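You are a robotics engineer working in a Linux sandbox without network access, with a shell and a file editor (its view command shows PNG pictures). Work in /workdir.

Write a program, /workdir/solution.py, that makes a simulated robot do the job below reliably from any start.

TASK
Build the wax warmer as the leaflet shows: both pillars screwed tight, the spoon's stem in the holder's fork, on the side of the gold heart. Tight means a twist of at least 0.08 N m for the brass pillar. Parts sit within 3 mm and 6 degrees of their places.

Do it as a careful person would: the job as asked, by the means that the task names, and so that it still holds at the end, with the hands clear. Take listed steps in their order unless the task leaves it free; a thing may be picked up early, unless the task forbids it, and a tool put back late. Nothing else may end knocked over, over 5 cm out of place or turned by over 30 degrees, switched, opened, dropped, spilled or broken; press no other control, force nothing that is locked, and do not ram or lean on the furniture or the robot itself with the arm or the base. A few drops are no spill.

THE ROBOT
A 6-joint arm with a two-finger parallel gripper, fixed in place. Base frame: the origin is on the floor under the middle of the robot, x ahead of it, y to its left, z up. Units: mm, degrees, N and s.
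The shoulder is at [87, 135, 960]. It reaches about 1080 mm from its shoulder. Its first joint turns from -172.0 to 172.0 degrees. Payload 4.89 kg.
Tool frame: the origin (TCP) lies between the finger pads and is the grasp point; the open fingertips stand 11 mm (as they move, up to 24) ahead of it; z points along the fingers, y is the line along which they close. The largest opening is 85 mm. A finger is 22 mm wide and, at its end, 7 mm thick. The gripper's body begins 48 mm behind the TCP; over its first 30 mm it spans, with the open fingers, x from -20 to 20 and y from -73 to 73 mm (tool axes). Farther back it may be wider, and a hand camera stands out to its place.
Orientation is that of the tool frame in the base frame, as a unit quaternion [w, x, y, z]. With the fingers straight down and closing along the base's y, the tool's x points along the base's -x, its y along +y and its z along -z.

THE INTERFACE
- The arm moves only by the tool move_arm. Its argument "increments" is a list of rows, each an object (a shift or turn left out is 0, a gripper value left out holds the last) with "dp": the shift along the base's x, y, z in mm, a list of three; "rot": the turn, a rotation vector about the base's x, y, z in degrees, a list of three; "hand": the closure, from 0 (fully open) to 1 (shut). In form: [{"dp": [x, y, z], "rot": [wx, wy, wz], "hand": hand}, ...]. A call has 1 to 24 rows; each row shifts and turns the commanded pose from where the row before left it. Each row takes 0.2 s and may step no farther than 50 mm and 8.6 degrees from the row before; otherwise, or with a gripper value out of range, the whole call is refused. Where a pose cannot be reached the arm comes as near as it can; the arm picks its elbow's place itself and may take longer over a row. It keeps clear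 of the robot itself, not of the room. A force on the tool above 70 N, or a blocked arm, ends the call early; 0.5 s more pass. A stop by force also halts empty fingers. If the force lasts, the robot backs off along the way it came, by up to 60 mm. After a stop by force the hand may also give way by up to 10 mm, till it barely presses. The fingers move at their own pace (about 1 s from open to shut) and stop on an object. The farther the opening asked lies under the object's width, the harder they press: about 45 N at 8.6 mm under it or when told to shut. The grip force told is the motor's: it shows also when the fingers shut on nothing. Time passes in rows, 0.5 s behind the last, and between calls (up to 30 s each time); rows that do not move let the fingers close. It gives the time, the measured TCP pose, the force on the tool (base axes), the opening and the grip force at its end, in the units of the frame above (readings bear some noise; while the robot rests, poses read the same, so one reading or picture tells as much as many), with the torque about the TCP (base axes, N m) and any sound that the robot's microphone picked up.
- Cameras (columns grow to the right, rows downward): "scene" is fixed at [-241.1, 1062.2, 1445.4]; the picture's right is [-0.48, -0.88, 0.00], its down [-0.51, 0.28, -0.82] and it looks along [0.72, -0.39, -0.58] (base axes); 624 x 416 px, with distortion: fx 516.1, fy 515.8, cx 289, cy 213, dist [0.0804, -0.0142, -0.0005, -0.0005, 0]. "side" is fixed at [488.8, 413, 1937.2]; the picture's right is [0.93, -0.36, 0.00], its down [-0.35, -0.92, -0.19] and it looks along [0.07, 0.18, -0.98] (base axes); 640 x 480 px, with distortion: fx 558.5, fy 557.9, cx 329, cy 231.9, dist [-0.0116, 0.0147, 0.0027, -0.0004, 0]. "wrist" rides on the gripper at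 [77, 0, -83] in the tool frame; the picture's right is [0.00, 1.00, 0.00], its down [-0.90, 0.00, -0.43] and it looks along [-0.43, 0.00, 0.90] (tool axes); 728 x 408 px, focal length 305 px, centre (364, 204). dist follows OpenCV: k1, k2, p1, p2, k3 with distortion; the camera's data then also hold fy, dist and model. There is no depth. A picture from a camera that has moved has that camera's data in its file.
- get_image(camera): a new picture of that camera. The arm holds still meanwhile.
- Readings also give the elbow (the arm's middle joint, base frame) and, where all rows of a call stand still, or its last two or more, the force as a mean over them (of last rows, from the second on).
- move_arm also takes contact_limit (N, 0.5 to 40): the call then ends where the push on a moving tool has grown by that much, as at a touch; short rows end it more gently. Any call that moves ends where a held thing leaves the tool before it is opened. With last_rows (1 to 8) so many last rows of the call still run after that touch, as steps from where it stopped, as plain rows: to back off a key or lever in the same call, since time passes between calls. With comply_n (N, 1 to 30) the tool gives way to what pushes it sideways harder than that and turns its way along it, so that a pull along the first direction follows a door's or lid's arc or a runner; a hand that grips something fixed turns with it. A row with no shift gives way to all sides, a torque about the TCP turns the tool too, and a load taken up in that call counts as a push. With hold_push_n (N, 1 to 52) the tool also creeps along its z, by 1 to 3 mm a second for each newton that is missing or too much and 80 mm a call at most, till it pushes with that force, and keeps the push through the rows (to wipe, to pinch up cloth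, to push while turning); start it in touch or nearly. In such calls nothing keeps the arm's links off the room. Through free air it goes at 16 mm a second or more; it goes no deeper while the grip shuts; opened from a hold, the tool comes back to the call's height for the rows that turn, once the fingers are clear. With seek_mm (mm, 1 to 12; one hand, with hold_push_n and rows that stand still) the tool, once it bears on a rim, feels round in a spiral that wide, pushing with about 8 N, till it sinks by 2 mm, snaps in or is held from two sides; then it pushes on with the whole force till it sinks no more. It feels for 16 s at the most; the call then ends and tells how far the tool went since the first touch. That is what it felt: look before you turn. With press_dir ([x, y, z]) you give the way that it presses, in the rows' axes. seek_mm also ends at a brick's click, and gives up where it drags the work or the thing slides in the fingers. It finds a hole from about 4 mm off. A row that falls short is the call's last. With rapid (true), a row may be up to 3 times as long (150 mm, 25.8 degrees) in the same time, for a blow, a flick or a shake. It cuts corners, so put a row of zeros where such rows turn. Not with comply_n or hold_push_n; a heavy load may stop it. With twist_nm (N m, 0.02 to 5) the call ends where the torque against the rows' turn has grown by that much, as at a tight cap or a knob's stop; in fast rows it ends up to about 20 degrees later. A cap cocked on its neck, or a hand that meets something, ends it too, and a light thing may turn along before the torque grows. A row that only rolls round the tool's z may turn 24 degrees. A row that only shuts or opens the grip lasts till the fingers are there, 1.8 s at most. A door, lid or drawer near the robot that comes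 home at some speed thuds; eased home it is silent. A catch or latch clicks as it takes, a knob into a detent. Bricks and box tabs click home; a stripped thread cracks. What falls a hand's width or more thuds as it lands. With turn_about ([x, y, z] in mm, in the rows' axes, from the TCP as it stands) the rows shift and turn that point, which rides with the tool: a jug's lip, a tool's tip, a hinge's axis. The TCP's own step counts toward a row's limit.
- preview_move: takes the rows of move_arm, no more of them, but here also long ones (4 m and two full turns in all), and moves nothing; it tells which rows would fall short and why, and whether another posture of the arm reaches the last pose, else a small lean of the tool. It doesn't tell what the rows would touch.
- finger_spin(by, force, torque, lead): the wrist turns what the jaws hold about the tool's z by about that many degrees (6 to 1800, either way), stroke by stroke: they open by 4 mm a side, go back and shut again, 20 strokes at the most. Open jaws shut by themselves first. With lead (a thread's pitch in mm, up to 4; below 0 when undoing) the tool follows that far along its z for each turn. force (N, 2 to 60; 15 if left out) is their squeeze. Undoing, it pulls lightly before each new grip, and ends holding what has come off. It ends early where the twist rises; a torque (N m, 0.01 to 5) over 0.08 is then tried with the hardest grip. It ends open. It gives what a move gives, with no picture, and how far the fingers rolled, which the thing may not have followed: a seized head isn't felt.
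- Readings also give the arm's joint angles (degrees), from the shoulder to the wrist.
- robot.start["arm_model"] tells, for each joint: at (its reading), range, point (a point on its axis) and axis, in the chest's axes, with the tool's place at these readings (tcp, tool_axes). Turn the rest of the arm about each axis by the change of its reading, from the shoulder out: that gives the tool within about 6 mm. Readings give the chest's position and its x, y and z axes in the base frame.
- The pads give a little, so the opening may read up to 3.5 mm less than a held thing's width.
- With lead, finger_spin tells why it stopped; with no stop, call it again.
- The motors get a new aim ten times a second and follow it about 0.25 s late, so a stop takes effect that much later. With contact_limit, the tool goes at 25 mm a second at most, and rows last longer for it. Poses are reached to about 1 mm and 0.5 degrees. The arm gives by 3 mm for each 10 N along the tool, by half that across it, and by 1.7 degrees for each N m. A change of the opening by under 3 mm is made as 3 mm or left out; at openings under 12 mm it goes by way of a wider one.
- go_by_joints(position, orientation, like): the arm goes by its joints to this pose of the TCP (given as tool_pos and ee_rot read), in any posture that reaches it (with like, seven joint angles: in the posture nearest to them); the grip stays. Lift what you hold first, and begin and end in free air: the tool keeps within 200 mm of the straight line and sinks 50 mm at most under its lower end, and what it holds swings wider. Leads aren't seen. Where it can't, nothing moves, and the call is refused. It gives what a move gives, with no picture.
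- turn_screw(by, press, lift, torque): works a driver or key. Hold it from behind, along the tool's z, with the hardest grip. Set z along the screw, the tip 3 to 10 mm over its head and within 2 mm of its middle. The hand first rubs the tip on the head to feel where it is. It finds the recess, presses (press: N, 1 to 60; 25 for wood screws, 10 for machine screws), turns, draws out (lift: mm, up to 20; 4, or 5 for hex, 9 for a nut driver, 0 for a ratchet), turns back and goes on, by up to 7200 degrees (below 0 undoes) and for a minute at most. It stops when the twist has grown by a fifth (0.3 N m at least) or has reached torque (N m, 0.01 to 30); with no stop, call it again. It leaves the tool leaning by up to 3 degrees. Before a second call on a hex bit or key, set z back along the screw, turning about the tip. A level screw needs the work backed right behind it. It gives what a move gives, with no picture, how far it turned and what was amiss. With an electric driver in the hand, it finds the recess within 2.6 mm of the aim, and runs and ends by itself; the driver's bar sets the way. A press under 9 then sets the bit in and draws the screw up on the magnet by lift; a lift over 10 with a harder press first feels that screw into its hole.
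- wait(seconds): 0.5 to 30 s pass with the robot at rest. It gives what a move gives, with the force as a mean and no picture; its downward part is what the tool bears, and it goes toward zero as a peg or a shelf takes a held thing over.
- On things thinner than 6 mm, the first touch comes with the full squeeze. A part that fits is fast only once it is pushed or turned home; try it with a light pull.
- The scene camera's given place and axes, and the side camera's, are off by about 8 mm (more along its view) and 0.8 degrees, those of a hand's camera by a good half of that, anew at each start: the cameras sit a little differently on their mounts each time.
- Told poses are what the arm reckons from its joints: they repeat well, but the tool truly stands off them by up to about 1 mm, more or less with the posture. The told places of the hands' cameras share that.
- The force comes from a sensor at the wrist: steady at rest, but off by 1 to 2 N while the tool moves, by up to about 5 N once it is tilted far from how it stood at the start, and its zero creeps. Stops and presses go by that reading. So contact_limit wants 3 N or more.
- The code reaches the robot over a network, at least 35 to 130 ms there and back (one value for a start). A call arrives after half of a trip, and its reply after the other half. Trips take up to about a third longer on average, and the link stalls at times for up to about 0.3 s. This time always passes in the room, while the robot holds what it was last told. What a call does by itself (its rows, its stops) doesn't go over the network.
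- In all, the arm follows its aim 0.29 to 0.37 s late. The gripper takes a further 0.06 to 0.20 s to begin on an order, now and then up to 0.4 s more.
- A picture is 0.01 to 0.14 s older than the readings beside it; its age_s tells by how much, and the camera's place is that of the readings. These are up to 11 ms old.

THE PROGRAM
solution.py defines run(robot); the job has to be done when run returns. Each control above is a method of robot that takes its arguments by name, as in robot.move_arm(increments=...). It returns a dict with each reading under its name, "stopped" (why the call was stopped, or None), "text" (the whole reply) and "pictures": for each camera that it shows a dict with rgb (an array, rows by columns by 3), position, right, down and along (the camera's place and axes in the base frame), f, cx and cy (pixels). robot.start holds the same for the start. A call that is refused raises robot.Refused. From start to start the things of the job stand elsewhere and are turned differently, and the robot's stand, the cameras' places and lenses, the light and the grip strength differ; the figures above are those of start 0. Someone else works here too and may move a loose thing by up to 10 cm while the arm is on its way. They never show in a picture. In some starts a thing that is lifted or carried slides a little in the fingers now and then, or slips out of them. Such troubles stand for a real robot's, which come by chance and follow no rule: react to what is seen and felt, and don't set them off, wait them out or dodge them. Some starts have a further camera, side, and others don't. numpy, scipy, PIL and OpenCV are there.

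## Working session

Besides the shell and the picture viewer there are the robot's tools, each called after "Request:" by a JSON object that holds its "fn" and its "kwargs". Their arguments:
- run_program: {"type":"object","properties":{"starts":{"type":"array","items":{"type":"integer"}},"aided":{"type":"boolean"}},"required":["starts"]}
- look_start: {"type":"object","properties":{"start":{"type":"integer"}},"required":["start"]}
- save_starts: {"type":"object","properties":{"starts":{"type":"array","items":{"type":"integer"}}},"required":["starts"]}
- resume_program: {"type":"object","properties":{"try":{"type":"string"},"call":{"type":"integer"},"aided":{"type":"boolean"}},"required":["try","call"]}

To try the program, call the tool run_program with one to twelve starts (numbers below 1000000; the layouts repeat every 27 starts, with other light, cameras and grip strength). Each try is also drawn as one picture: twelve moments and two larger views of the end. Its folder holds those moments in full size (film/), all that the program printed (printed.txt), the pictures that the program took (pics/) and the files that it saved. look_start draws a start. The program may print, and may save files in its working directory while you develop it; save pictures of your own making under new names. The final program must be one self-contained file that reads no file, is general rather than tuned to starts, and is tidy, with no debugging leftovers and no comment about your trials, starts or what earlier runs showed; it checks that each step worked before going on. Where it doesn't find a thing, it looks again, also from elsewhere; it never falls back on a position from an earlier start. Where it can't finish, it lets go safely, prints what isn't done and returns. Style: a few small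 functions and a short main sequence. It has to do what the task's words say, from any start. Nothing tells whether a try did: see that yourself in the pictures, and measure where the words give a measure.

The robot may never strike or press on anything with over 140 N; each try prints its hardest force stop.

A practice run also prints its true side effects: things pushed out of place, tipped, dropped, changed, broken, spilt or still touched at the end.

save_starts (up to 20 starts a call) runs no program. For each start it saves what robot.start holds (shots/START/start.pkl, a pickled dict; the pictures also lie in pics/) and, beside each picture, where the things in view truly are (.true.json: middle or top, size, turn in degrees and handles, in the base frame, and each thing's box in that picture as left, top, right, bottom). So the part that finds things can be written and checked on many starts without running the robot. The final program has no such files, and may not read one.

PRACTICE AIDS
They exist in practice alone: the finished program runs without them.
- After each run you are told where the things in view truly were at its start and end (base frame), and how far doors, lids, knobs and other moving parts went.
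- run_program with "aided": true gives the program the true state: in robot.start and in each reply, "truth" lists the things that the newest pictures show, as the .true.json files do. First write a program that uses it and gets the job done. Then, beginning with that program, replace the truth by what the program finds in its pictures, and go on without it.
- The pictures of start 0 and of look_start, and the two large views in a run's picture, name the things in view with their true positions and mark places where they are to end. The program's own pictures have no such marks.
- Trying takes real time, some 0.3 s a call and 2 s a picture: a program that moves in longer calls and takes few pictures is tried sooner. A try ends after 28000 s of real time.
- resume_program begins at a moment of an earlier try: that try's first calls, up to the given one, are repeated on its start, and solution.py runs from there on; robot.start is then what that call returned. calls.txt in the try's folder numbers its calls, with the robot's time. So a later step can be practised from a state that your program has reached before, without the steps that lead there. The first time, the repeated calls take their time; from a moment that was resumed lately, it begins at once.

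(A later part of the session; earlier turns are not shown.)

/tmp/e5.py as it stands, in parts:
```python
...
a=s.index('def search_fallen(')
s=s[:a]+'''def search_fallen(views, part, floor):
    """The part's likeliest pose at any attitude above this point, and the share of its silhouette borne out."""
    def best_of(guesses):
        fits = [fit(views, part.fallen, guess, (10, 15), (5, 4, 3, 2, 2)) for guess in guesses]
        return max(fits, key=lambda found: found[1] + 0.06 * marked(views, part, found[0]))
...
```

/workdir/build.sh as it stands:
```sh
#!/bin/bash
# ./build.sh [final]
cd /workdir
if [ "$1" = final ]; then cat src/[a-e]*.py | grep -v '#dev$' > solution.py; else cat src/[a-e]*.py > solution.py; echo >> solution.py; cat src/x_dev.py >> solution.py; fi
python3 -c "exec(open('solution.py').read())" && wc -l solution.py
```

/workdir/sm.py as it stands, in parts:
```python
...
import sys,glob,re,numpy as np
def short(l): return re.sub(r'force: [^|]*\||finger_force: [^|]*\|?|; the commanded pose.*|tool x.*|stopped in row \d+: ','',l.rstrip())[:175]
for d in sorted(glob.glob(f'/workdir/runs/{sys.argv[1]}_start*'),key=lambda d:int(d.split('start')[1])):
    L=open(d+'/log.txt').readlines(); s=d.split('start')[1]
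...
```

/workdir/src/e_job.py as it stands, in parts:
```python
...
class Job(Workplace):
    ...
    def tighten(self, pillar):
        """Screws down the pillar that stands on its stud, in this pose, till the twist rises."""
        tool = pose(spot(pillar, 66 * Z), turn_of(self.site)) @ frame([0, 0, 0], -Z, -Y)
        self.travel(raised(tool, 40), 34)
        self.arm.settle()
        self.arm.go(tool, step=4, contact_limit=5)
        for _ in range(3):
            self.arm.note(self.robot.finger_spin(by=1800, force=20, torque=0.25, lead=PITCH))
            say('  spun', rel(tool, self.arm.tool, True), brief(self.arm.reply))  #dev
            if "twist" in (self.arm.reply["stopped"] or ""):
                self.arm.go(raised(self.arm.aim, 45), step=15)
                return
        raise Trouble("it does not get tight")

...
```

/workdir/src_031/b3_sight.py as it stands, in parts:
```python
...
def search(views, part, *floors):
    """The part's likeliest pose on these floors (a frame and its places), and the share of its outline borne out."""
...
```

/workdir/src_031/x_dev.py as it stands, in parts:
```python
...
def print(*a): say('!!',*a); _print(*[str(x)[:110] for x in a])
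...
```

Request:
{"fn": "run_program", "kwargs": {"starts": [100,101,102,103,104,105,106,107,108,109,110,111]}}

```text
start 100: the program ran to its end; ended at 801 s after 457 calls; force stops 0; side effects: none; picture: runs/032_start100/film.png
truly, at the start (base frame, mm): tea light middle [470.0, 583.0, 767.0], turned -87.0 degrees; brass spoon holder middle [727.0, 479.0, 773.0], turned -45.0 degrees; copper melting spoon middle [888.0, 388.0, 757.0], turned 132.0 degrees; brass pillar middle [452.0, 716.0, 769.0], turned -127.0 degrees; brass pillar middle [488.0, 675.0, 769.0], turned -177.0 degrees
truly, at the end (base frame, mm): tea light middle [598.0, 584.0, 778.0], turned 177.0 degrees; brass spoon holder middle [596.0, 581.0, 836.0], turned -45.0 degrees; copper melting spoon middle [566.0, 551.0, 833.0], turned -45.0 degrees; brass pillar middle [563.0, 618.0, 808.0], turned 160.0 degrees; brass pillar middle [633.0, 548.0, 808.0], turned -170.0 degrees; iron warmer base middle [598.0, 583.0, 772.0], turned -45.0 degrees; wax warmer board middle [598.0, 583.0, 762.0], turned -45.0 degrees; glitter jar middle [864.0, 588.0, 806.0], turned -45.0 degrees; ink dauber middle [841.0, 673.0, 809.0], turned -45.0 degrees; memo block middle [770.0, 800.0, 780.0], turned -45.0 degrees; memo block middle [716.0, 854.0, 785.0], turned -45.0 degrees; note tray middle [742.0, 827.0, 777.0], turned -45.0 degrees; paint bottle middle [904.0, 736.0, 828.0], turned -45.0 degrees; paint bottle middle [949.0, 566.0, 828.0], turned -45.0 degrees; tool carousel turntable middle [926.0, 651.0, 800.0], turned to -0.0 degrees (shut 0.0, open 360.0)
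truly, parts that move: tool carousel turntable turns from 0 (shut) to 360 (open) degrees: -0 at the start, -0 to -0 on the way, -0 at the end; desk top left drawer slides from 0 (shut) to 330 (open) mm: 0 at the start, 0 to 0 on the way, 0 at the end
The wax warmer is built.

start 101: the program ran to its end; ended at 1039 s after 651 calls; force stops 0; side effects: none; picture: runs/032_start101/film.png
truly, at the start (base frame, mm): tea light middle [386.0, 696.0, 767.0], turned 112.0 degrees; brass spoon holder middle [663.0, 418.0, 765.0], turned -46.0 degrees; copper melting spoon middle [838.0, 340.0, 763.0], turned 36.0 degrees; brass pillar middle [479.0, 754.0, 769.0], turned -12.0 degrees; brass pillar middle [638.0, 728.0, 760.0], turned -99.0 degrees
truly, at the end (base frame, mm): tea light middle [598.0, 583.0, 778.0], turned 14.0 degrees; brass spoon holder middle [596.0, 581.0, 836.0], turned -45.0 degrees; copper melting spoon middle [566.0, 552.0, 833.0], turned -45.0 degrees; brass pillar middle [562.0, 619.0, 808.0], turned 179.0 degrees; brass pillar middle [633.0, 548.0, 808.0], turned -63.0 degrees; iron warmer base middle [598.0, 583.0, 772.0], turned -45.0 degrees; wax warmer board middle [598.0, 583.0, 762.0], turned -45.0 degrees; glitter jar middle [864.0, 588.0, 806.0], turned -45.0 degrees; ink dauber middle [841.0, 673.0, 809.0], turned -45.0 degrees; desk middle drawer middle [546.0, 528.0, 641.0], slid to 0.0 (shut 0.0, open 330.0); memo block middle [770.0, 800.0, 780.0], turned -45.0 degrees; memo block middle [716.0, 854.0, 785.0], turned -45.0 degrees; note tray middle [742.0, 827.0, 777.0], turned -45.0 degrees; paint bottle middle [904.0, 736.0, 828.0], turned -45.0 degrees; paint bottle middle [949.0, 566.0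, 828.0], turned -45.0 degrees; tool carousel turntable middle [926.0, 651.0, 800.0], turned to -0.0 degrees (shut 0.0, open 360.0)
truly, parts that move: desk middle drawer slides from 0 (shut) to 330 (open) mm: 0 at the start, 0 to 0 on the way, 0 at the end; tool carousel turntable turns from 0 (shut) to 360 (open) degrees: -0 at the start, -0 to -0 on the way, -0 at the end; desk top left drawer slides from 0 (shut) to 330 (open) mm: 0 at the start, 0 to 0 on the way, 0 at the end
The holder: stopped in row 12: the held thing left the tool; the commanded pose is now the measured one.
The holder: stopped in row 7: the held thing left the tool; the commanded pose is now the measured one.
The holder: there is no room for the hand.
The holder: there is no room for the hand.
The holder: there is no room for the hand.
The wax warmer is built.

start 102: the program ran to its end; ended at 717 s after 421 calls; force stops 0; side effects: none; picture: runs/032_start102/film.png
truly, at the start (base frame, mm): tea light middle [782.0, 451.0, 767.0], turned -77.0 degrees; brass spoon holder middle [698.0, 388.0, 771.0], turned -45.0 degrees; copper melting spoon middle [818.0, 316.0, 763.0], turned 103.0 degrees; brass pillar middle [540.0, 429.0, 766.0], turned -84.0 degrees; brass pillar middle [605.0, 646.0, 766.0], turned 97.0 degrees
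truly, at the end (base frame, mm): tea light middle [598.0, 513.0, 778.0], turned -152.0 degrees; brass spoon holder middle [596.0, 511.0, 836.0], turned -45.0 degrees; copper melting spoon middle [566.0, 481.0, 833.0], turned -45.0 degrees; brass pillar middle [633.0, 477.0, 808.0], turned 155.0 degrees; brass pillar middle [562.0, 548.0, 808.0], turned 144.0 degrees; iron warmer base middle [598.0, 512.0, 772.0], turned -45.0 degrees; wax warmer board middle [598.0, 513.0, 762.0], turned -45.0 degrees; glitter jar middle [864.0, 518.0, 806.0], turned -45.0 degrees; ink dauber middle [841.0, 603.0, 809.0], turned -45.0 degrees; memo block middle [770.0, 729.0, 780.0], turned -45.0 degrees; memo block middle [716.0, 783.0, 785.0], turned -45.0 degrees; note tray middle [742.0, 757.0, 777.0], turned -45.0 degrees; paint bottle middle [904.0, 665.0, 828.0], turned -45.0 degrees; paint bottle middle [949.0, 495.0, 828.0], turned -45.0 degrees; tool carousel turntable middle [926.0, 580.0, 800.0], turned to -0.0 degrees (shut 0.0, open 360.0)
truly, parts that move: tool carousel turntable turns from 0 (shut) to 360 (open) degrees: -0 at the start, -0 to -0 on the way, -0 at the end
The wax warmer is built.

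start 103: the program ran to its end; ended at 784 s after 428 calls; force stops 0; side effects: none; picture: runs/032_start103/film.png
truly, at the start (base frame, mm): tea light middle [470.0, 569.0, 767.0], turned 146.0 degrees; brass spoon holder middle [762.0, 373.0, 773.0], turned -45.0 degrees; copper melting spoon middle [829.0, 229.0, 761.0], turned -125.0 degrees; brass pillar middle [447.0, 668.0, 769.0], turned -29.0 degrees; brass pillar middle [651.0, 582.0, 769.0], turned -31.0 degrees
truly, at the end (base frame, mm): tea light middle [633.0, 478.0, 778.0], turned 53.0 degrees; brass spoon holder middle [631.0, 476.0, 836.0], turned -44.0 degrees; copper melting spoon middle [602.0, 446.0, 833.0], turned -44.0 degrees; brass pillar middle [597.0, 513.0, 808.0], turned 152.0 degrees; brass pillar middle [668.0, 442.0, 808.0], turned -79.0 degrees; iron warmer base middle [632.0, 477.0, 772.0], turned -45.0 degrees; wax warmer board middle [633.0, 477.0, 762.0], turned -45.0 degrees; glitter jar middle [899.0, 482.0, 806.0], turned -45.0 degrees; ink dauber middle [877.0, 567.0, 809.0], turned -45.0 degrees; memo block middle [805.0, 694.0, 780.0], turned -45.0 degrees; memo block middle [751.0, 748.0, 785.0], turned -45.0 degrees; note tray middle [778.0, 721.0, 777.0], turned -45.0 degrees; paint bottle middle [939.0, 629.0, 828.0], turned -45.0 degrees; paint bottle middle [984.0, 459.0, 828.0], turned -45.0 degrees; tool carousel turntable middle [962.0, 544.0, 800.0], turned to -0.0 degrees (shut 0.0, open 360.0)
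truly, parts that move: tool carousel turntable turns from 0 (shut) to 360 (open) degrees: -0 at the start, -0 to -0 on the way, -0 at the end; desk top right drawer slides from 0 (shut) to 330 (open) mm: 0 at the start, 0 to 0 on the way, 0 at the end
The wax warmer is built.

start 104: the program ran to its end; ended at 966 s after 606 calls; force stops 0; side effects: none; picture: runs/032_start104/film.png
truly, at the start (base frame, mm): tea light middle [648.0, 750.0, 764.0], turned -116.0 degrees; brass spoon holder middle [708.0, 528.0, 773.0], turned 179.0 degrees; copper melting spoon middle [804.0, 397.0, 762.0], turned 85.0 degrees; brass pillar middle [484.0, 603.0, 760.0], turned -115.0 degrees; brass pillar middle [561.0, 758.0, 769.0], turned 179.0 degrees; iron warmer base middle [598.0, 654.0, 772.0], turned -45.0 degrees; wax warmer board middle [598.0, 654.0, 762.0], turned -45.0 degrees
truly, at the end (base frame, mm): tea light middle [598.0, 654.0, 778.0], turned 38.0 degrees; brass spoon holder middle [596.0, 653.0, 836.0], turned -45.0 degrees; copper melting spoon middle [567.0, 623.0, 833.0], turned -45.0 degrees; brass pillar middle [562.0, 690.0, 808.0], turned 70.0 degrees; brass pillar middle [633.0, 619.0, 808.0], turned -167.0 degrees; iron warmer base middle [597.0, 655.0, 772.0], turned -45.0 degrees; wax warmer board middle [598.0, 654.0, 762.0], turned -45.0 degrees; glitter jar middle [864.0, 659.0, 806.0], turned -45.0 degrees; ink dauber middle [841.0, 744.0, 809.0], turned -45.0 degrees; desk middle drawer middle [546.0, 599.0, 641.0], slid to 0.0 (shut 0.0, open 330.0); memo block middle [770.0, 870.0, 780.0], turned -45.0 degrees; memo block middle [716.0, 925.0, 785.0], turned -45.0 degrees; note tray middle [742.0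, 898.0, 777.0], turned -45.0 degrees; paint bottle middle [904.0, 806.0, 828.0], turned -45.0 degrees; paint bottle middle [949.0, 636.0, 828.0], turned -45.0 degrees; tool carousel turntable middle [926.0, 721.0, 800.0], turned to -0.0 degrees (shut 0.0, open 360.0)
truly, parts that move: desk middle drawer slides from 0 (shut) to 330 (open) mm: 0 at the start, 0 to 0 on the way, 0 at the end; tool carousel turntable turns from 0 (shut) to 360 (open) degrees: -0 at the start, -0 to -0 on the way, -0 at the end; desk top right drawer slides from 0 (shut) to 330 (open) mm: 0 at the start, 0 to 0 on the way, 0 at the end
The pillar: it has slid too far in the fingers.
The pillar: stopped in row 9: the held thing left the tool; the commanded pose is now the measured one.
The wax warmer is built.

start 105: the program ran to its end; ended at 712 s after 419 calls; force stops 0; side effects: none; picture: runs/032_start105/film.png
truly, at the start (base frame, mm): tea light middle [687.0, 680.0, 767.0], turned 40.0 degrees; brass spoon holder middle [727.0, 550.0, 773.0], turned -45.0 degrees; copper melting spoon middle [707.0, 422.0, 764.0], turned 22.0 degrees; brass pillar middle [391.0, 825.0, 769.0], turned 67.0 degrees; brass pillar middle [562.0, 478.0, 760.0], turned 72.0 degrees
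truly, at the end (base frame, mm): tea light middle [597.0, 654.0, 778.0], turned 165.0 degrees; brass spoon holder middle [596.0, 653.0, 836.0], turned -45.0 degrees; copper melting spoon middle [567.0, 623.0, 833.0], turned -45.0 degrees; brass pillar middle [562.0, 689.0, 808.0], turned 163.0 degrees; brass pillar middle [633.0, 619.0, 808.0], turned -167.0 degrees; iron warmer base middle [598.0, 654.0, 772.0], turned -45.0 degrees; wax warmer board middle [598.0, 654.0, 762.0], turned -45.0 degrees; glitter jar middle [864.0, 659.0, 806.0], turned -45.0 degrees; ink dauber middle [841.0, 744.0, 809.0], turned -45.0 degrees; desk middle drawer middle [546.0, 599.0, 641.0], slid to 0.0 (shut 0.0, open 330.0); memo block middle [770.0, 870.0, 780.0], turned -45.0 degrees; memo block middle [716.0, 925.0, 785.0], turned -45.0 degrees; note tray middle [742.0, 898.0, 777.0], turned -45.0 degrees; paint bottle middle [904.0, 806.0, 828.0], turned -45.0 degrees; paint bottle middle [949.0, 636.0, 828.0], turned -45.0 degrees; tool carousel turntable middle [926.0, 721.0, 800.0], turned to -0.0 degrees (shut 0.0, open 360.0)
truly, parts that move: desk middle drawer slides from 0 (shut) to 330 (open) mm: 0 at the start, 0 to 0 on the way, 0 at the end; tool carousel turntable turns from 0 (shut) to 360 (open) degrees: -0 at the start, -0 to -0 on the way, -0 at the end; desk top left drawer slides from 0 (shut) to 330 (open) mm: 0 at the start, 0 to 0 on the way, 0 at the end; desk bottom left drawer slides from 0 (shut) to 330 (open) mm: 0 at the start, 0 to 0 on the way, 0 at the end; desk top right drawer slides from 0 (shut) to 330 (open) mm: 0 at the start, 0 to 0 on the way, 0 at the end
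The wax warmer is built.

start 106: the program ran to its end; ended at 861 s after 524 calls; force stops 0; side effects: none; picture: runs/032_start106/film.png
truly, at the start (base frame, mm): tea light middle [453.0, 488.0, 767.0], turned -49.0 degrees; brass spoon holder middle [709.0, 319.0, 773.0], turned -131.0 degrees; copper melting spoon middle [806.0, 213.0, 759.0], turned 135.0 degrees; brass pillar middle [524.0, 396.0, 769.0], turned 148.0 degrees; brass pillar middle [372.0, 616.0, 769.0], turned -146.0 degrees; iron warmer base middle [598.0, 442.0, 772.0], turned -45.0 degrees; wax warmer board middle [598.0, 442.0, 762.0], turned -45.0 degrees
truly, at the end (base frame, mm): tea light middle [598.0, 441.0, 778.0], turned -126.0 degrees; brass spoon holder middle [596.0, 440.0, 836.0], turned -45.0 degrees; copper melting spoon middle [566.0, 410.0, 833.0], turned -45.0 degrees; brass pillar middle [633.0, 407.0, 808.0], turned -131.0 degrees; brass pillar middle [562.0, 477.0, 808.0], turned 158.0 degrees; iron warmer base middle [597.0, 442.0, 772.0], turned -45.0 degrees; wax warmer board middle [598.0, 442.0, 762.0], turned -45.0 degrees; glitter jar middle [864.0, 447.0, 806.0], turned -45.0 degrees; ink dauber middle [841.0, 532.0, 809.0], turned -45.0 degrees; memo block middle [770.0, 658.0, 780.0], turned -45.0 degrees; memo block middle [716.0, 713.0, 785.0], turned -45.0 degrees; note tray middle [742.0, 686.0, 777.0], turned -45.0 degrees; paint bottle middle [904.0, 594.0, 828.0], turned -45.0 degrees; paint bottle middle [949.0, 424.0, 828.0], turned -45.0 degrees; tool carousel turntable middle [926.0, 509.0, 800.0], turned to -0.0 degrees (shut 0.0, open 360.0)
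truly, parts that move: tool carousel turntable turns from 0 (shut) to 360 (open) degrees: -0 at the start, -0 to -0 on the way, -0 at the end; desk bottom left drawer slides from 0 (shut) to 330 (open) mm: 0 at the start, 0 to 0 on the way, 0 at the end; desk top right drawer slides from 0 (shut) to 330 (open) mm: 0 at the start, 0 to 0 on the way, 0 at the end
The tea light: it slipped or caught as it was lifted.
The wax warmer is built.

start 107: the program ran to its end; ended at 721 s after 416 calls; force stops 0; side effects: none; picture: runs/032_start107/film.png
truly, at the start (base frame, mm): tea light middle [305.0, 747.0, 767.0], turned 80.0 degrees; brass spoon holder middle [668.0, 455.0, 773.0], turned -72.0 degrees; copper melting spoon middle [809.0, 375.0, 757.0], turned 112.0 degrees; brass pillar middle [538.0, 717.0, 766.0], turned 43.0 degrees; brass pillar middle [372.0, 807.0, 769.0], turned -106.0 degrees
truly, at the end (base frame, mm): tea light middle [527.0, 584.0, 778.0], turned -31.0 degrees; brass spoon holder middle [525.0, 582.0, 836.0], turned -45.0 degrees; copper melting spoon middle [494.0, 553.0, 833.0], turned -46.0 degrees; brass pillar middle [562.0, 548.0, 808.0], turned 113.0 degrees; brass pillar middle [491.0, 619.0, 808.0], turned -157.0 degrees; iron warmer base middle [526.0, 584.0, 772.0], turned -45.0 degrees; wax warmer board middle [527.0, 583.0, 762.0], turned -45.0 degrees; glitter jar middle [793.0, 588.0, 806.0], turned -45.0 degrees; ink dauber middle [771.0, 673.0, 809.0], turned -45.0 degrees; memo block middle [699.0, 800.0, 780.0], turned -45.0 degrees; memo block middle [645.0, 854.0, 785.0], turned -45.0 degrees; note tray middle [672.0, 827.0, 777.0], turned -45.0 degrees; paint bottle middle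 [833.0, 736.0, 828.0], turned -45.0 degrees; paint bottle middle [878.0, 566.0, 828.0], turned -45.0 degrees; tool carousel turntable middle [856.0, 651.0, 800.0], turned to -0.0 degrees (shut 0.0, open 360.0)
truly, parts that move: tool carousel turntable turns from 0 (shut) to 360 (open) degrees: -0 at the start, -0 to -0 on the way, -0 at the end
The wax warmer is built.

start 108: the program ran to its end; ended at 807 s after 448 calls; force stops 0; side effects: none; picture: runs/032_start108/film.png
truly, at the start (base frame, mm): tea light middle [402.0, 832.0, 763.0], turned 124.0 degrees; brass spoon holder middle [762.0, 514.0, 773.0], turned -45.0 degrees; copper melting spoon middle [849.0, 373.0, 763.0], turned 28.0 degrees; brass pillar middle [539.0, 742.0, 769.0], turned 19.0 degrees; brass pillar middle [525.0, 819.0, 769.0], turned -19.0 degrees
truly, at the end (base frame, mm): tea light middle [633.0, 619.0, 778.0], turned -27.0 degrees; brass spoon holder middle [631.0, 617.0, 836.0], turned -45.0 degrees; copper melting spoon middle [602.0, 588.0, 833.0], turned -45.0 degrees; brass pillar middle [668.0, 583.0, 808.0], turned -162.0 degrees; brass pillar middle [597.0, 654.0, 808.0], turned 152.0 degrees; iron warmer base middle [633.0, 619.0, 772.0], turned -45.0 degrees; wax warmer board middle [633.0, 619.0, 762.0], turned -45.0 degrees; glitter jar middle [899.0, 624.0, 806.0], turned -45.0 degrees; ink dauber middle [877.0, 709.0, 809.0], turned -45.0 degrees; memo block middle [805.0, 835.0, 780.0], turned -45.0 degrees; memo block middle [751.0, 890.0, 785.0], turned -45.0 degrees; note tray middle [778.0, 863.0, 777.0], turned -45.0 degrees; paint bottle middle [939.0, 771.0, 828.0], turned -45.0 degrees; paint bottle middle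 [984.0, 601.0, 828.0], turned -45.0 degrees; tool carousel turntable middle [962.0, 686.0, 800.0], turned to -0.0 degrees (shut 0.0, open 360.0)
truly, parts that move: tool carousel turntable turns from 0 (shut) to 360 (open) degrees: -0 at the start, -0 to -0 on the way, -0 at the end; desk bottom left drawer slides from 0 (shut) to 330 (open) mm: 0 at the start, 0 to 0 on the way, 0 at the end
The wax warmer is built.

start 109: the program ran to its end; ended at 735 s after 422 calls; force stops 0; side effects: none; picture: runs/032_start109/film.png
truly, at the start (base frame, mm): tea light middle [659.0, 471.0, 767.0], turned 174.0 degrees; brass spoon holder middle [832.0, 444.0, 773.0], turned -45.0 degrees; copper melting spoon middle [940.0, 315.0, 763.0], turned 56.0 degrees; brass pillar middle [616.0, 614.0, 769.0], turned 110.0 degrees; brass pillar middle [573.0, 552.0, 768.0], turned -146.0 degrees; iron warmer base middle [703.0, 548.0, 772.0], turned -45.0 degrees; wax warmer board middle [703.0, 548.0, 762.0], turned -45.0 degrees
truly, at the end (base frame, mm): tea light middle [702.0, 548.0, 778.0], turned 95.0 degrees; brass spoon holder middle [701.0, 547.0, 836.0], turned -45.0 degrees; copper melting spoon middle [671.0, 517.0, 833.0], turned -45.0 degrees; brass pillar middle [738.0, 513.0, 808.0], turned 154.0 degrees; brass pillar middle [668.0, 583.0, 808.0], turned 166.0 degrees; iron warmer base middle [703.0, 548.0, 772.0], turned -45.0 degrees; wax warmer board middle [703.0, 548.0, 762.0], turned -45.0 degrees; glitter jar middle [970.0, 553.0, 806.0], turned -45.0 degrees; ink dauber middle [947.0, 638.0, 809.0], turned -45.0 degrees; memo block middle [876.0, 765.0, 780.0], turned -45.0 degrees; memo block middle [821.0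, 819.0, 785.0], turned -45.0 degrees; note tray middle [848.0, 792.0, 777.0], turned -45.0 degrees; paint bottle middle [1009.0, 701.0, 828.0], turned -45.0 degrees; paint bottle middle [1055.0, 531.0, 828.0], turned -45.0 degrees; tool carousel turntable middle [1032.0, 616.0, 800.0], turned to -0.0 degrees (shut 0.0, open 360.0)
truly, parts that move: tool carousel turntable turns from 0 (shut) to 360 (open) degrees: -0 at the start, -0 to -0 on the way, -0 at the end
The wax warmer is built.

start 110: the program ran to its end; ended at 730 s after 420 calls; force stops 0; side effects: none; picture: runs/032_start110/film.png
truly, at the start (base frame, mm): tea light middle [554.0, 757.0, 767.0], turned 128.0 degrees; brass spoon holder middle [691.0, 515.0, 773.0], turned -45.0 degrees; copper melting spoon middle [759.0, 437.0, 773.0], turned -45.0 degrees; brass pillar middle [356.0, 725.0, 769.0], turned 158.0 degrees; brass pillar middle [474.0, 690.0, 769.0], turned -147.0 degrees
truly, at the end (base frame, mm): tea light middle [562.0, 619.0, 778.0], turned 60.0 degrees; brass spoon holder middle [560.0, 617.0, 836.0], turned -45.0 degrees; copper melting spoon middle [531.0, 587.0, 833.0], turned -45.0 degrees; brass pillar middle [526.0, 655.0, 808.0], turned -157.0 degrees; brass pillar middle [597.0, 584.0, 808.0], turned -15.0 degrees; iron warmer base middle [562.0, 619.0, 772.0], turned -45.0 degrees; wax warmer board middle [562.0, 619.0, 762.0], turned -45.0 degrees; glitter jar middle [828.0, 624.0, 806.0], turned -45.0 degrees; ink dauber middle [806.0, 709.0, 809.0], turned -45.0 degrees; memo block middle [734.0, 835.0, 780.0], turned -45.0 degrees; memo block middle [680.0, 890.0, 785.0], turned -45.0 degrees; note tray middle [707.0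, 863.0, 777.0], turned -45.0 degrees; paint bottle middle [868.0, 771.0, 828.0], turned -45.0 degrees; paint bottle middle [913.0, 601.0, 828.0], turned -45.0 degrees; tool carousel turntable middle [891.0, 686.0, 800.0], turned to -0.0 degrees (shut 0.0, open 360.0)
truly, parts that move: tool carousel turntable turns from 0 (shut) to 360 (open) degrees: -0 at the start, -0 to -0 on the way, -0 at the end
The wax warmer is built.

start 111: the program ran to its end; ended at 886 s after 566 calls; force stops 0; side effects: none; picture: runs/032_start111/film.png
truly, at the start (base frame, mm): tea light middle [425.0, 722.0, 767.0], turned -135.0 degrees; brass spoon holder middle [656.0, 479.0, 773.0], turned -45.0 degrees; copper melting spoon middle [791.0, 369.0, 757.0], turned 117.0 degrees; brass pillar middle [350.0, 663.0, 769.0], turned -30.0 degrees; brass pillar middle [407.0, 669.0, 769.0], turned 77.0 degrees; iron warmer base middle [527.0, 583.0, 772.0], turned -45.0 degrees; wax warmer board middle [527.0, 583.0, 762.0], turned -45.0 degrees
truly, at the end (base frame, mm): tea light middle [526.0, 584.0, 778.0], turned 121.0 degrees; brass spoon holder middle [525.0, 582.0, 836.0], turned -45.0 degrees; copper melting spoon middle [495.0, 551.0, 833.0], turned -45.0 degrees; brass pillar middle [491.0, 619.0, 808.0], turned -153.0 degrees; brass pillar middle [561.0, 548.0, 808.0], turned -112.0 degrees; iron warmer base middle [526.0, 583.0, 772.0], turned -45.0 degrees; wax warmer board middle [527.0, 583.0, 762.0], turned -45.0 degrees; glitter jar middle [793.0, 588.0, 806.0], turned -45.0 degrees; ink dauber middle [771.0, 673.0, 809.0], turned -45.0 degrees; memo block middle [699.0, 800.0, 780.0], turned -45.0 degrees; memo block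 middle [645.0, 854.0, 785.0], turned -45.0 degrees; note tray middle [672.0, 827.0, 777.0], turned -45.0 degrees; paint bottle middle [833.0, 736.0, 828.0], turned -45.0 degrees; paint bottle middle [878.0, 566.0, 828.0], turned -45.0 degrees; tool carousel turntable middle [856.0, 651.0, 800.0], turned to -0.0 degrees (shut 0.0, open 360.0)
truly, parts that move: tool carousel turntable turns from 0 (shut) to 360 (open) degrees: -0 at the start, -0 to -0 on the way, -0 at the end
The spoon: stopped in row 8: the held thing left the tool; the commanded pose is now the measured one.
The spoon: stopped in row 7: the held thing left the tool; the commanded pose is now the measured one.
The wax warmer is built.
```

```bash
cd /workdir; ls runs/032_start100 runs/032_start100/pics | head -20; cat > endm.py <<'EOF'
"""montage: last middle inspection view of each try, and the light when it was accepted"""
import sys,glob,json,cv2,numpy as np,re
ims=[]
for d in sorted(glob.glob(f'runs/{sys.argv[1]}_start*'),key=lambda d:int(d.split('start')[1])):
    P=sorted(glob.glob(d+'/pics/*wrist.png'),key=lambda p:int(re.search(r'(\d+)_wrist',p)[1]))
    t=[]
    for p in (P[-3],P[-2]):
        im=cv2.imread(p); h,w=im.shape[:2]; t.append(im[h//2-130:h//2+170,w//2-120:w//2+120])
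    im=np.hstack(t); cv2.putText(im,d.split('start')[1],(4,18),0,.6,(255,255,255),2); ims.append(im)
while len(ims)%4: ims.append(ims[0]*0)
cv2.imwrite('v/end.png',np.vstack([np.hstack(ims[i:i+4]) for i in range(0,len(ims),4)]))
EOF
python3 endm.py 032; grep -h "spun" runs/031_start3/log.txt | cut -c1-420
```

```text
runs/032_start100:
calls.txt
film
film.png
pics
printed.txt
solution.py

runs/032_start100/pics:
000_scene.json
000_scene.png
000_side.json
000_side.png
000_wrist.json
000_wrist.png
004_wrist.json
004_wrist.png
009_wrist.json
009_wrist.png
014_wrist.json
[182/p38]   spun d[-1.6 -0.6 -2.6] r[  -0.1   -1.1 -159.4] force: [-0.3, -0.1, 0.4] | opening: 34.5 | finger_force: 0.1 | fingers rolled: 1060.0 | strokes: 7
[183/p38]   spun d[-1.6 -0.1 -2.8] r[-1.1 -0.7 -8.1] force: [-0.2, -0.6, 0.6] | opening: 33.5 | finger_force: 0.2 | fingers rolled: 379.0 | strokes: 6 | stopped: the twist at the wrist rose to the torque asked for
[271/p54]   spun d[-0.9 -0.1 -3.5] r[  -1.3   -0.2 -149.9] force: [0.1, -0.5, 1.0] | opening: 34.5 | finger_force: 0.0 | fingers rolled: 1050.0 | strokes: 7
[272/p54]   spun d[-1.2 -0.5 -4.2] r[ -0.5   0.9 -22.3] force: [0.1, -0.8, 0.6] | opening: 34.5 | finger_force: 0.1 | fingers rolled: 385.0 | strokes: 5 | stopped: the twist at the wrist rose to the torque asked for
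```

View /workdir/v/end.png

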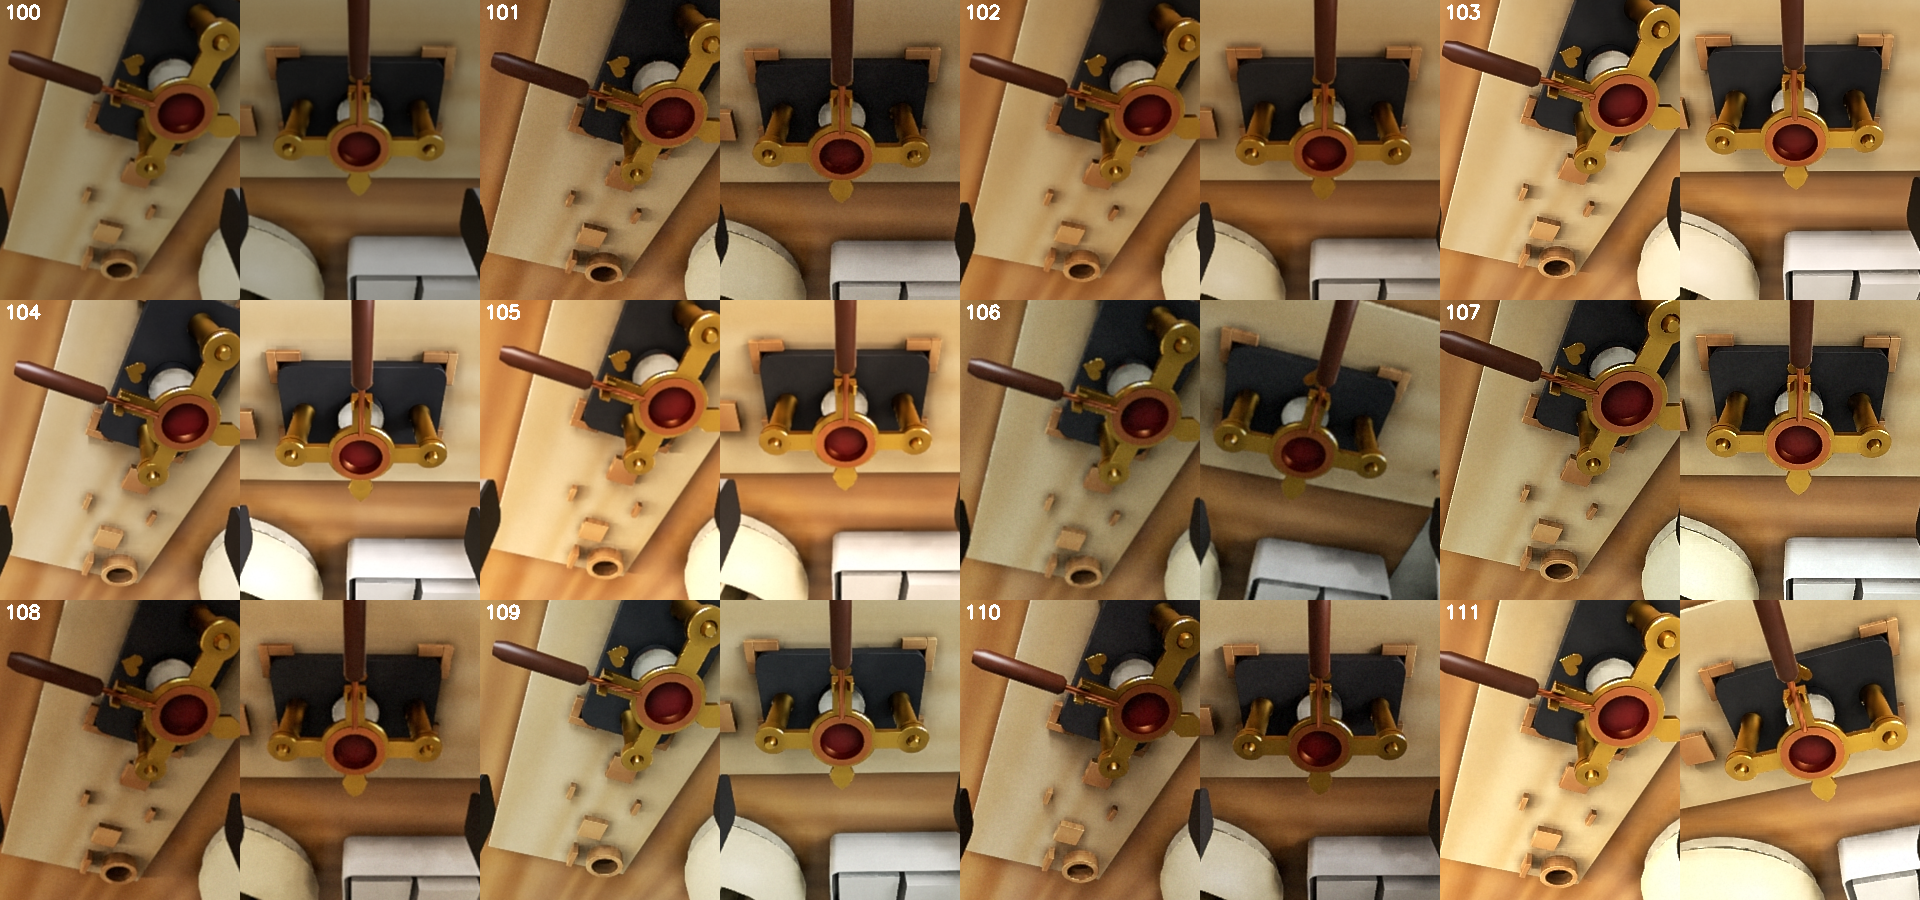

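```bash
cd /workdir && cat > wick.py <<'EOF'
"""montage: the seated light, from the first close picture after the first pillar was tightened"""
import sys,glob,json,cv2,numpy as np,re
ims=[]
for d in sorted(glob.glob(f'runs/{sys.argv[1]}_start*'),key=lambda d:int(d.split('start')[1])):
    spin=[int(l.split()[0]) for l in open(d+'/calls.txt') if 'finger_spin' in l][0]
    P=sorted((int(re.search(r'(\d+)_wrist',p)[1]),p) for p in glob.glob(d+'/pics/*wrist.png'))
    p=[p for n,p in P if n>spin][1]; im=cv2.imread(p); h,w=im.shape[:2]
    f=cv2.blur(np.float32(im).min(2)-np.ptp(np.float32(im),axis=2)*1.5,(35,35))[h//2-130:h//2+40,w//2-130:w//2+130]
    y,x=np.unravel_index(f.argmax(),f.shape); y+=h//2-130; x+=w//2-130
    t=cv2.resize(im[y-40:y+40,x-40:x+40],None,fx=2.5,fy=2.5,interpolation=cv2.INTER_CUBIC); cv2.putText(t,d.split('start')[1],(4,18),0,.6,(0,255,255),2); ims.append(t)
while len(ims)%6: ims.append(ims[0]*0)
cv2.imwrite('v/wick.png',np.vstack([np.hstack(ims[i:i+6]) for i in range(0,len(ims),6)]))
EOF
python3 wick.py 032; awk '{print $1,$4}' runs/032_start101/calls.txt | awk '$2!="preview_move"{printf "%s%s ",$1,substr($2,1,1)}' | cut -c1100-2600
```

```text
9g 331m 332w 333g 335m 336w 337g 339m 340w 341g 343m 344w 345g 347m 348w 349g 351m 352w 353g 355m 356w 357g 359m 360w 361g 363m 364w 365g 367m 369m 370w 371g 373m 374m 376m 378m 379w 380m 382m 384m 385w 386g 388m 389w 390g 392m 393w 394g 396m 397w 398g 400m 401w 402g 404m 405w 406g 408m 409w 410g 412m 413w 414g 416m 417w 418g 420m 421w 422g 424m 425w 426g 428m 429w 430g 432m 433m 435m 437m 438w 439m 441m 443m 445m 446w 447g 449m 450w 451g 453m 454w 455g 456w 457m 459m 461m 462w 463g 465m 466w 467g 469m 470w 471g 472w 473m 475m 477m 478w 479g 481m 482w 483g 485m 486w 487g 488w 489m 491m 493m 494w 495g 497m 498w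 499g 501m 502w 503g 505m 506w 507g 509m 510m 512m 514m 516m 517m 519m 521m 522w 523g 525m 526w 527g 529m 530w 531g 533m 534w 535g 537m 538w 539g 541m 542w 543g 545m 546w 547g 549m 550w 551g 553m 555m 556w 557g 559m 560m 562m 564m 565w 566g 568m 570m 571m 573m 575m 576w 577g 579m 580w 581g 583m 584w 585g 587m 588w 589g 591m 592w 593g 595m 596w 597g 599m 600w 601g 603m 604w 605g 607m 608w 609g 611m 612w 613g 615m 616w 617g 619m 620w 621g 623m 624m 626m 628m 629w 630g 632m 634m 635m 637m 639m 640w 641g 643m 644w 645g 647m 648w 649g 651m 
```

View /workdir/v/wick.png

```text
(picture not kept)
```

```bash
cd /workdir; python3 - <<'EOF'
import cv2,numpy as np
ims=[]
for n in (447,451,455,467,483,499,503,507):
    im=cv2.imread(f'runs/032_start101/pics/{n:03d}_wrist.png'); h,w=im.shape[:2]; t=im[h//2-130:h//2+170,w//2-150:w//2+150].copy(); cv2.putText(t,str(n),(4,18),0,.6,(255,255,255),2); ims.append(t)
cv2.imwrite('v/a.png',np.vstack([np.hstack(ims[:4]),np.hstack(ims[4:])]))
EOF
```

```text
[ WARN:0@0.007] global loadsave.cpp:275 findDecoder imread_('runs/032_start101/pics/447_wrist.png'): can't open/read file: check file path/integrity
Traceback (most recent call last):
  File "<stdin>", line 4, in <module>
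AttributeError: 'NoneType' object has no attribute 'shape'
```

View /workdir/v/a.png

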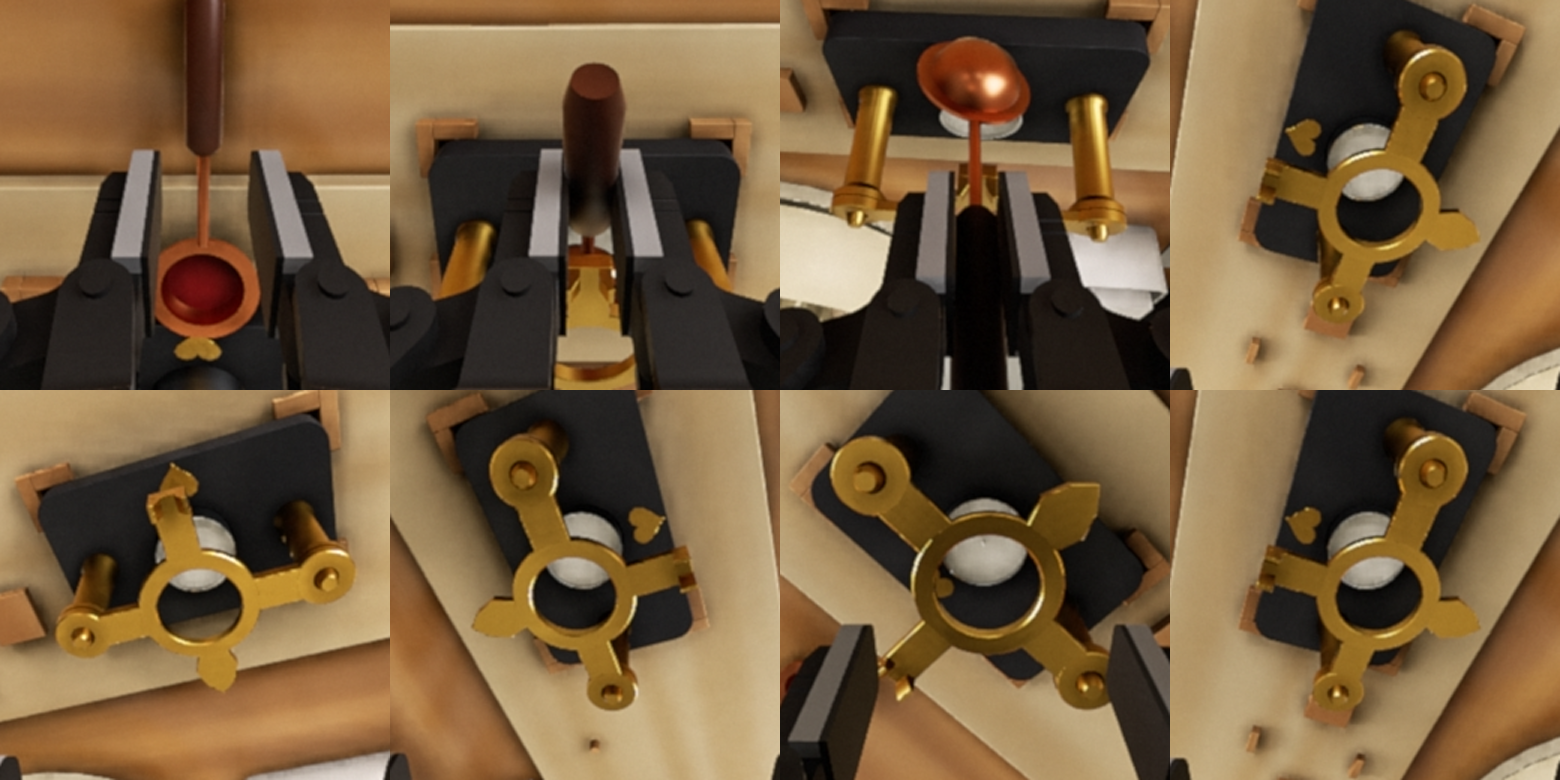

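```bash
cd /workdir && ls runs/032_start101/pics/*wrist.png | sed -E 's/.*\/([0-9]+)_.*/\1/' | tr '\n' ' '; echo; grep -c get_image runs/032_start101/calls.txt; ls runs/032_start101/film; ls runs/032_start100/pics/*wrist.png | wc -l;  grep -c get_image runs/032_start100/calls.txt
```

```text
000 004 009 014 018 023 027 032 037 041 046 050 055 060 064 069 073 078 083 088 093 098 109 122 126 131 135 140 145 149 153 158 162 167 171 190 194 198 203 213 225 229 233 249 253 257 270 275 279 283 287 291 295 299 304 308 312 317 326 341 345 349 365 369 373 377 381 385 389 393 398 402 406 412 428 432 436 440 444 448 452 457 461 465 469 473 491 495 499 507 511 516 524 528 532 541 545 549 553 569 574 578 582 586 590 594 598 604 614 625 629 633 637 641 645 649 653 657 662 666 670 679 690 694 698 
124
00_0s.png
01_25s.png
02_62s.png
03_94s.png
04_118s.png
05_177s.png
06_221s.png
07_412s.png
08_506s.png
09_689s.png
10_943s.png
11_1039s.png
88
87
```

```bash
cd /workdir && sed -i 's/spin=\[int(l.split()\[0\])/spin=[float(l.split()[1])/' wick.py && python3 - <<'EOF'
import cv2,numpy as np,glob,re
d='runs/032_start101'
G=[int(l.split()[0]) for l in open(d+'/calls.txt') if 'get_image' in l]
P=sorted(glob.glob(d+'/pics/*wrist.png'),key=lambda p:int(re.search(r'(\d+)_wrist',p)[1]))[1:]
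print(len(G),len(P),open(d+'/calls.txt').readlines()[3:8])
ims=[]
for n in (447,451,455,467,483,499,503,507):
    k=G.index(n)
    if k>=len(P): continue
    im=cv2.imread(P[k]); h,w=im.shape[:2]; t=im[h//2-130:h//2+170,w//2-150:w//2+150].copy(); cv2.putText(t,str(n),(4,18),0,.6,(255,255,255),2); ims.append(t)
cv2.imwrite('v/b.png',np.vstack([np.hstack(ims[:4]),np.hstack(ims[4:])]))
EOF
```

```text
124 124 ['4 4.5 s get_image\n', '5 4.7 s preview_move\n', '6 6.6 s move_arm\n', '7 7.6 s wait\n', '8 7.7 s get_image\n']
```

View /workdir/v/b.png

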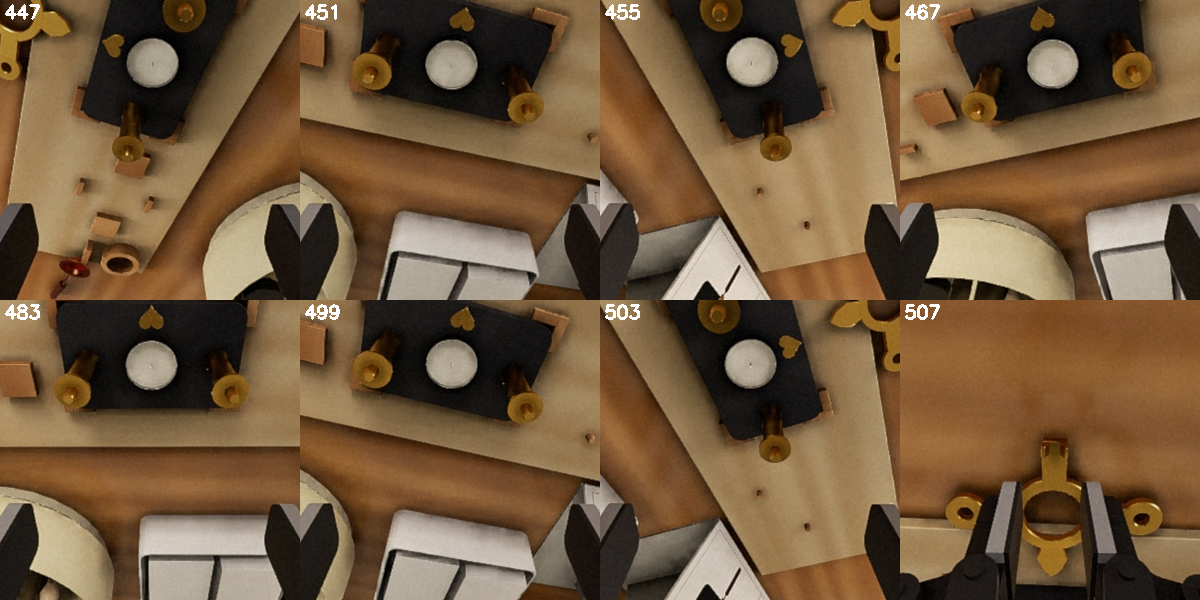

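```bash
cd /workdir && ./build.sh
```

```text
1168 solution.py
```

Request:
{"fn": "run_program", "kwargs": {"starts": [101], "aided": true}}

```text
start 101: the program ran to its end; ended at 839 s after 529 calls; force stops 0; side effects: none; picture: runs/033_start101/film.png
truly, at the start (base frame, mm): tea light middle [386.0, 696.0, 767.0], turned 112.0 degrees; brass spoon holder middle [663.0, 418.0, 765.0], turned -46.0 degrees; copper melting spoon middle [838.0, 340.0, 763.0], turned 36.0 degrees; brass pillar middle [479.0, 754.0, 769.0], turned -12.0 degrees; brass pillar middle [638.0, 728.0, 760.0], turned -99.0 degrees
truly, at the end (base frame, mm): tea light middle [597.0, 584.0, 778.0], turned 35.0 degrees; brass spoon holder middle [596.0, 582.0, 836.0], turned -45.0 degrees; copper melting spoon middle [567.0, 552.0, 833.0], turned -45.0 degrees; brass pillar middle [562.0, 619.0, 808.0], turned 176.0 degrees; brass pillar middle [633.0, 548.0, 808.0], turned 105.0 degrees; iron warmer base middle [598.0, 583.0, 772.0], turned -45.0 degrees; wax warmer board middle [597.0, 583.0, 762.0], turned -45.0 degrees; glitter jar middle [864.0, 588.0, 806.0], turned -45.0 degrees; ink dauber middle [841.0, 673.0, 809.0], turned -45.0 degrees; desk middle drawer middle [546.0, 528.0, 641.0], slid to 0.0 (shut 0.0, open 330.0); memo block middle [770.0, 800.0, 780.0], turned -45.0 degrees; memo block middle [716.0, 854.0, 785.0], turned -45.0 degrees; note tray middle [742.0, 827.0, 777.0], turned -45.0 degrees; paint bottle middle [904.0, 736.0, 828.0], turned -45.0 degrees; paint bottle middle [949.0, 566.0, 828.0], turned -45.0 degrees; tool carousel turntable middle [926.0, 651.0, 800.0], turned to -0.0 degrees (shut 0.0, open 360.0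)
truly, parts that move: desk middle drawer slides from 0 (shut) to 330 (open) mm: 0 at the start, 0 to 0 on the way, 0 at the end; tool carousel turntable turns from 0 (shut) to 360 (open) degrees: -0 at the start, -0 to -0 on the way, -0 at the end; desk top left drawer slides from 0 (shut) to 330 (open) mm: 0 at the start, 0 to 0 on the way, 0 at the end
The holder: there is no room to lay it down.
The wax warmer is built.
calls 529 pics 104
```

```bash
cd /workdir && cp final_032.py solution.py; awk '/\] holder 0$/{f=1} /\] spoon 0$/{f=0} f' runs/033_start101/log.txt | grep -E 'inspect|fallen|!!|plan|laid|survey holder' | sed -E 's/force: [^|]*\|//; s/tool x.*//' | cut -c1-150
```

```text
[307/p62]   survey holder 0.76 e[ 2.5  1.7 -2.3] tilt 2/0
[319/p65]   inspect holder 0.68 e[ 1.5  1.6 -0.8] tilt 2/0 d[163.2 -68.1 -18. ] r[ 1.7  0.1 -1.2] mark 1.00
[319/p65]   plan 24.89 tilt 1.65 0.00 open 23.60 grasp [ -0.   -42.    19.24] 
[330/p66] !! The holder: there is no room to lay it down.
[349/p69]   inspect holder 0.27 e[-66.  165.8  64.4] tilt 2/0 d[-0.8 -0.  47.2] r[-1.8  1.2  0.3] mark -1.00
[349/p69]   fallen holder 0.20 e[-55.5  49.4  91.7] tilt 98/0 d[ 89.5 -68.9  81.4] r[ 68.3 -81.8  65.4]
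[369/p74]   survey holder 0.79 e[ 1.9  1.4 -3.5] tilt 0/0
[381/p77]   inspect holder 0.69 e[ 1.4  1.1 -0.6] tilt 0/0 d[163.5 -68.8 -17.8] r[-0.3 -0.1 -1.3] mark 1.00
[381/p77]   plan 24.90 tilt 0.31 0.00 open 23.60 grasp [ -0.   -42.    19.24] 
[394/p78]   laid down 0 6 d[ 0.2  0.8 -2.2] r[-0.3  0.2 -0.1]  opening: 12.9 | finger_force: 43.8 | stopped in row 22: CONTACT
[417/p83]   survey holder 0.73 e[ 0.8  2.7 -0.4] tilt 1/0
[429/p86]   inspect holder 0.70 e[2.4 1.8 1.3] tilt 1/0 d[   0.3 -175.8  -24.9] r[-1.1  0.5  0.1] mark 1.00
[429/p86]   plan 26.95 tilt 1.22 0.00 open 59 grasp [-0.    0.   21.67] 
[463/p91]   inspect holder 0.67 e[ 1.6  1.2 -0.5] tilt 1/0 d[ 0.4 -0.  53.3] r[ 0.4 -0.9 -0.2] mark 1.00
```

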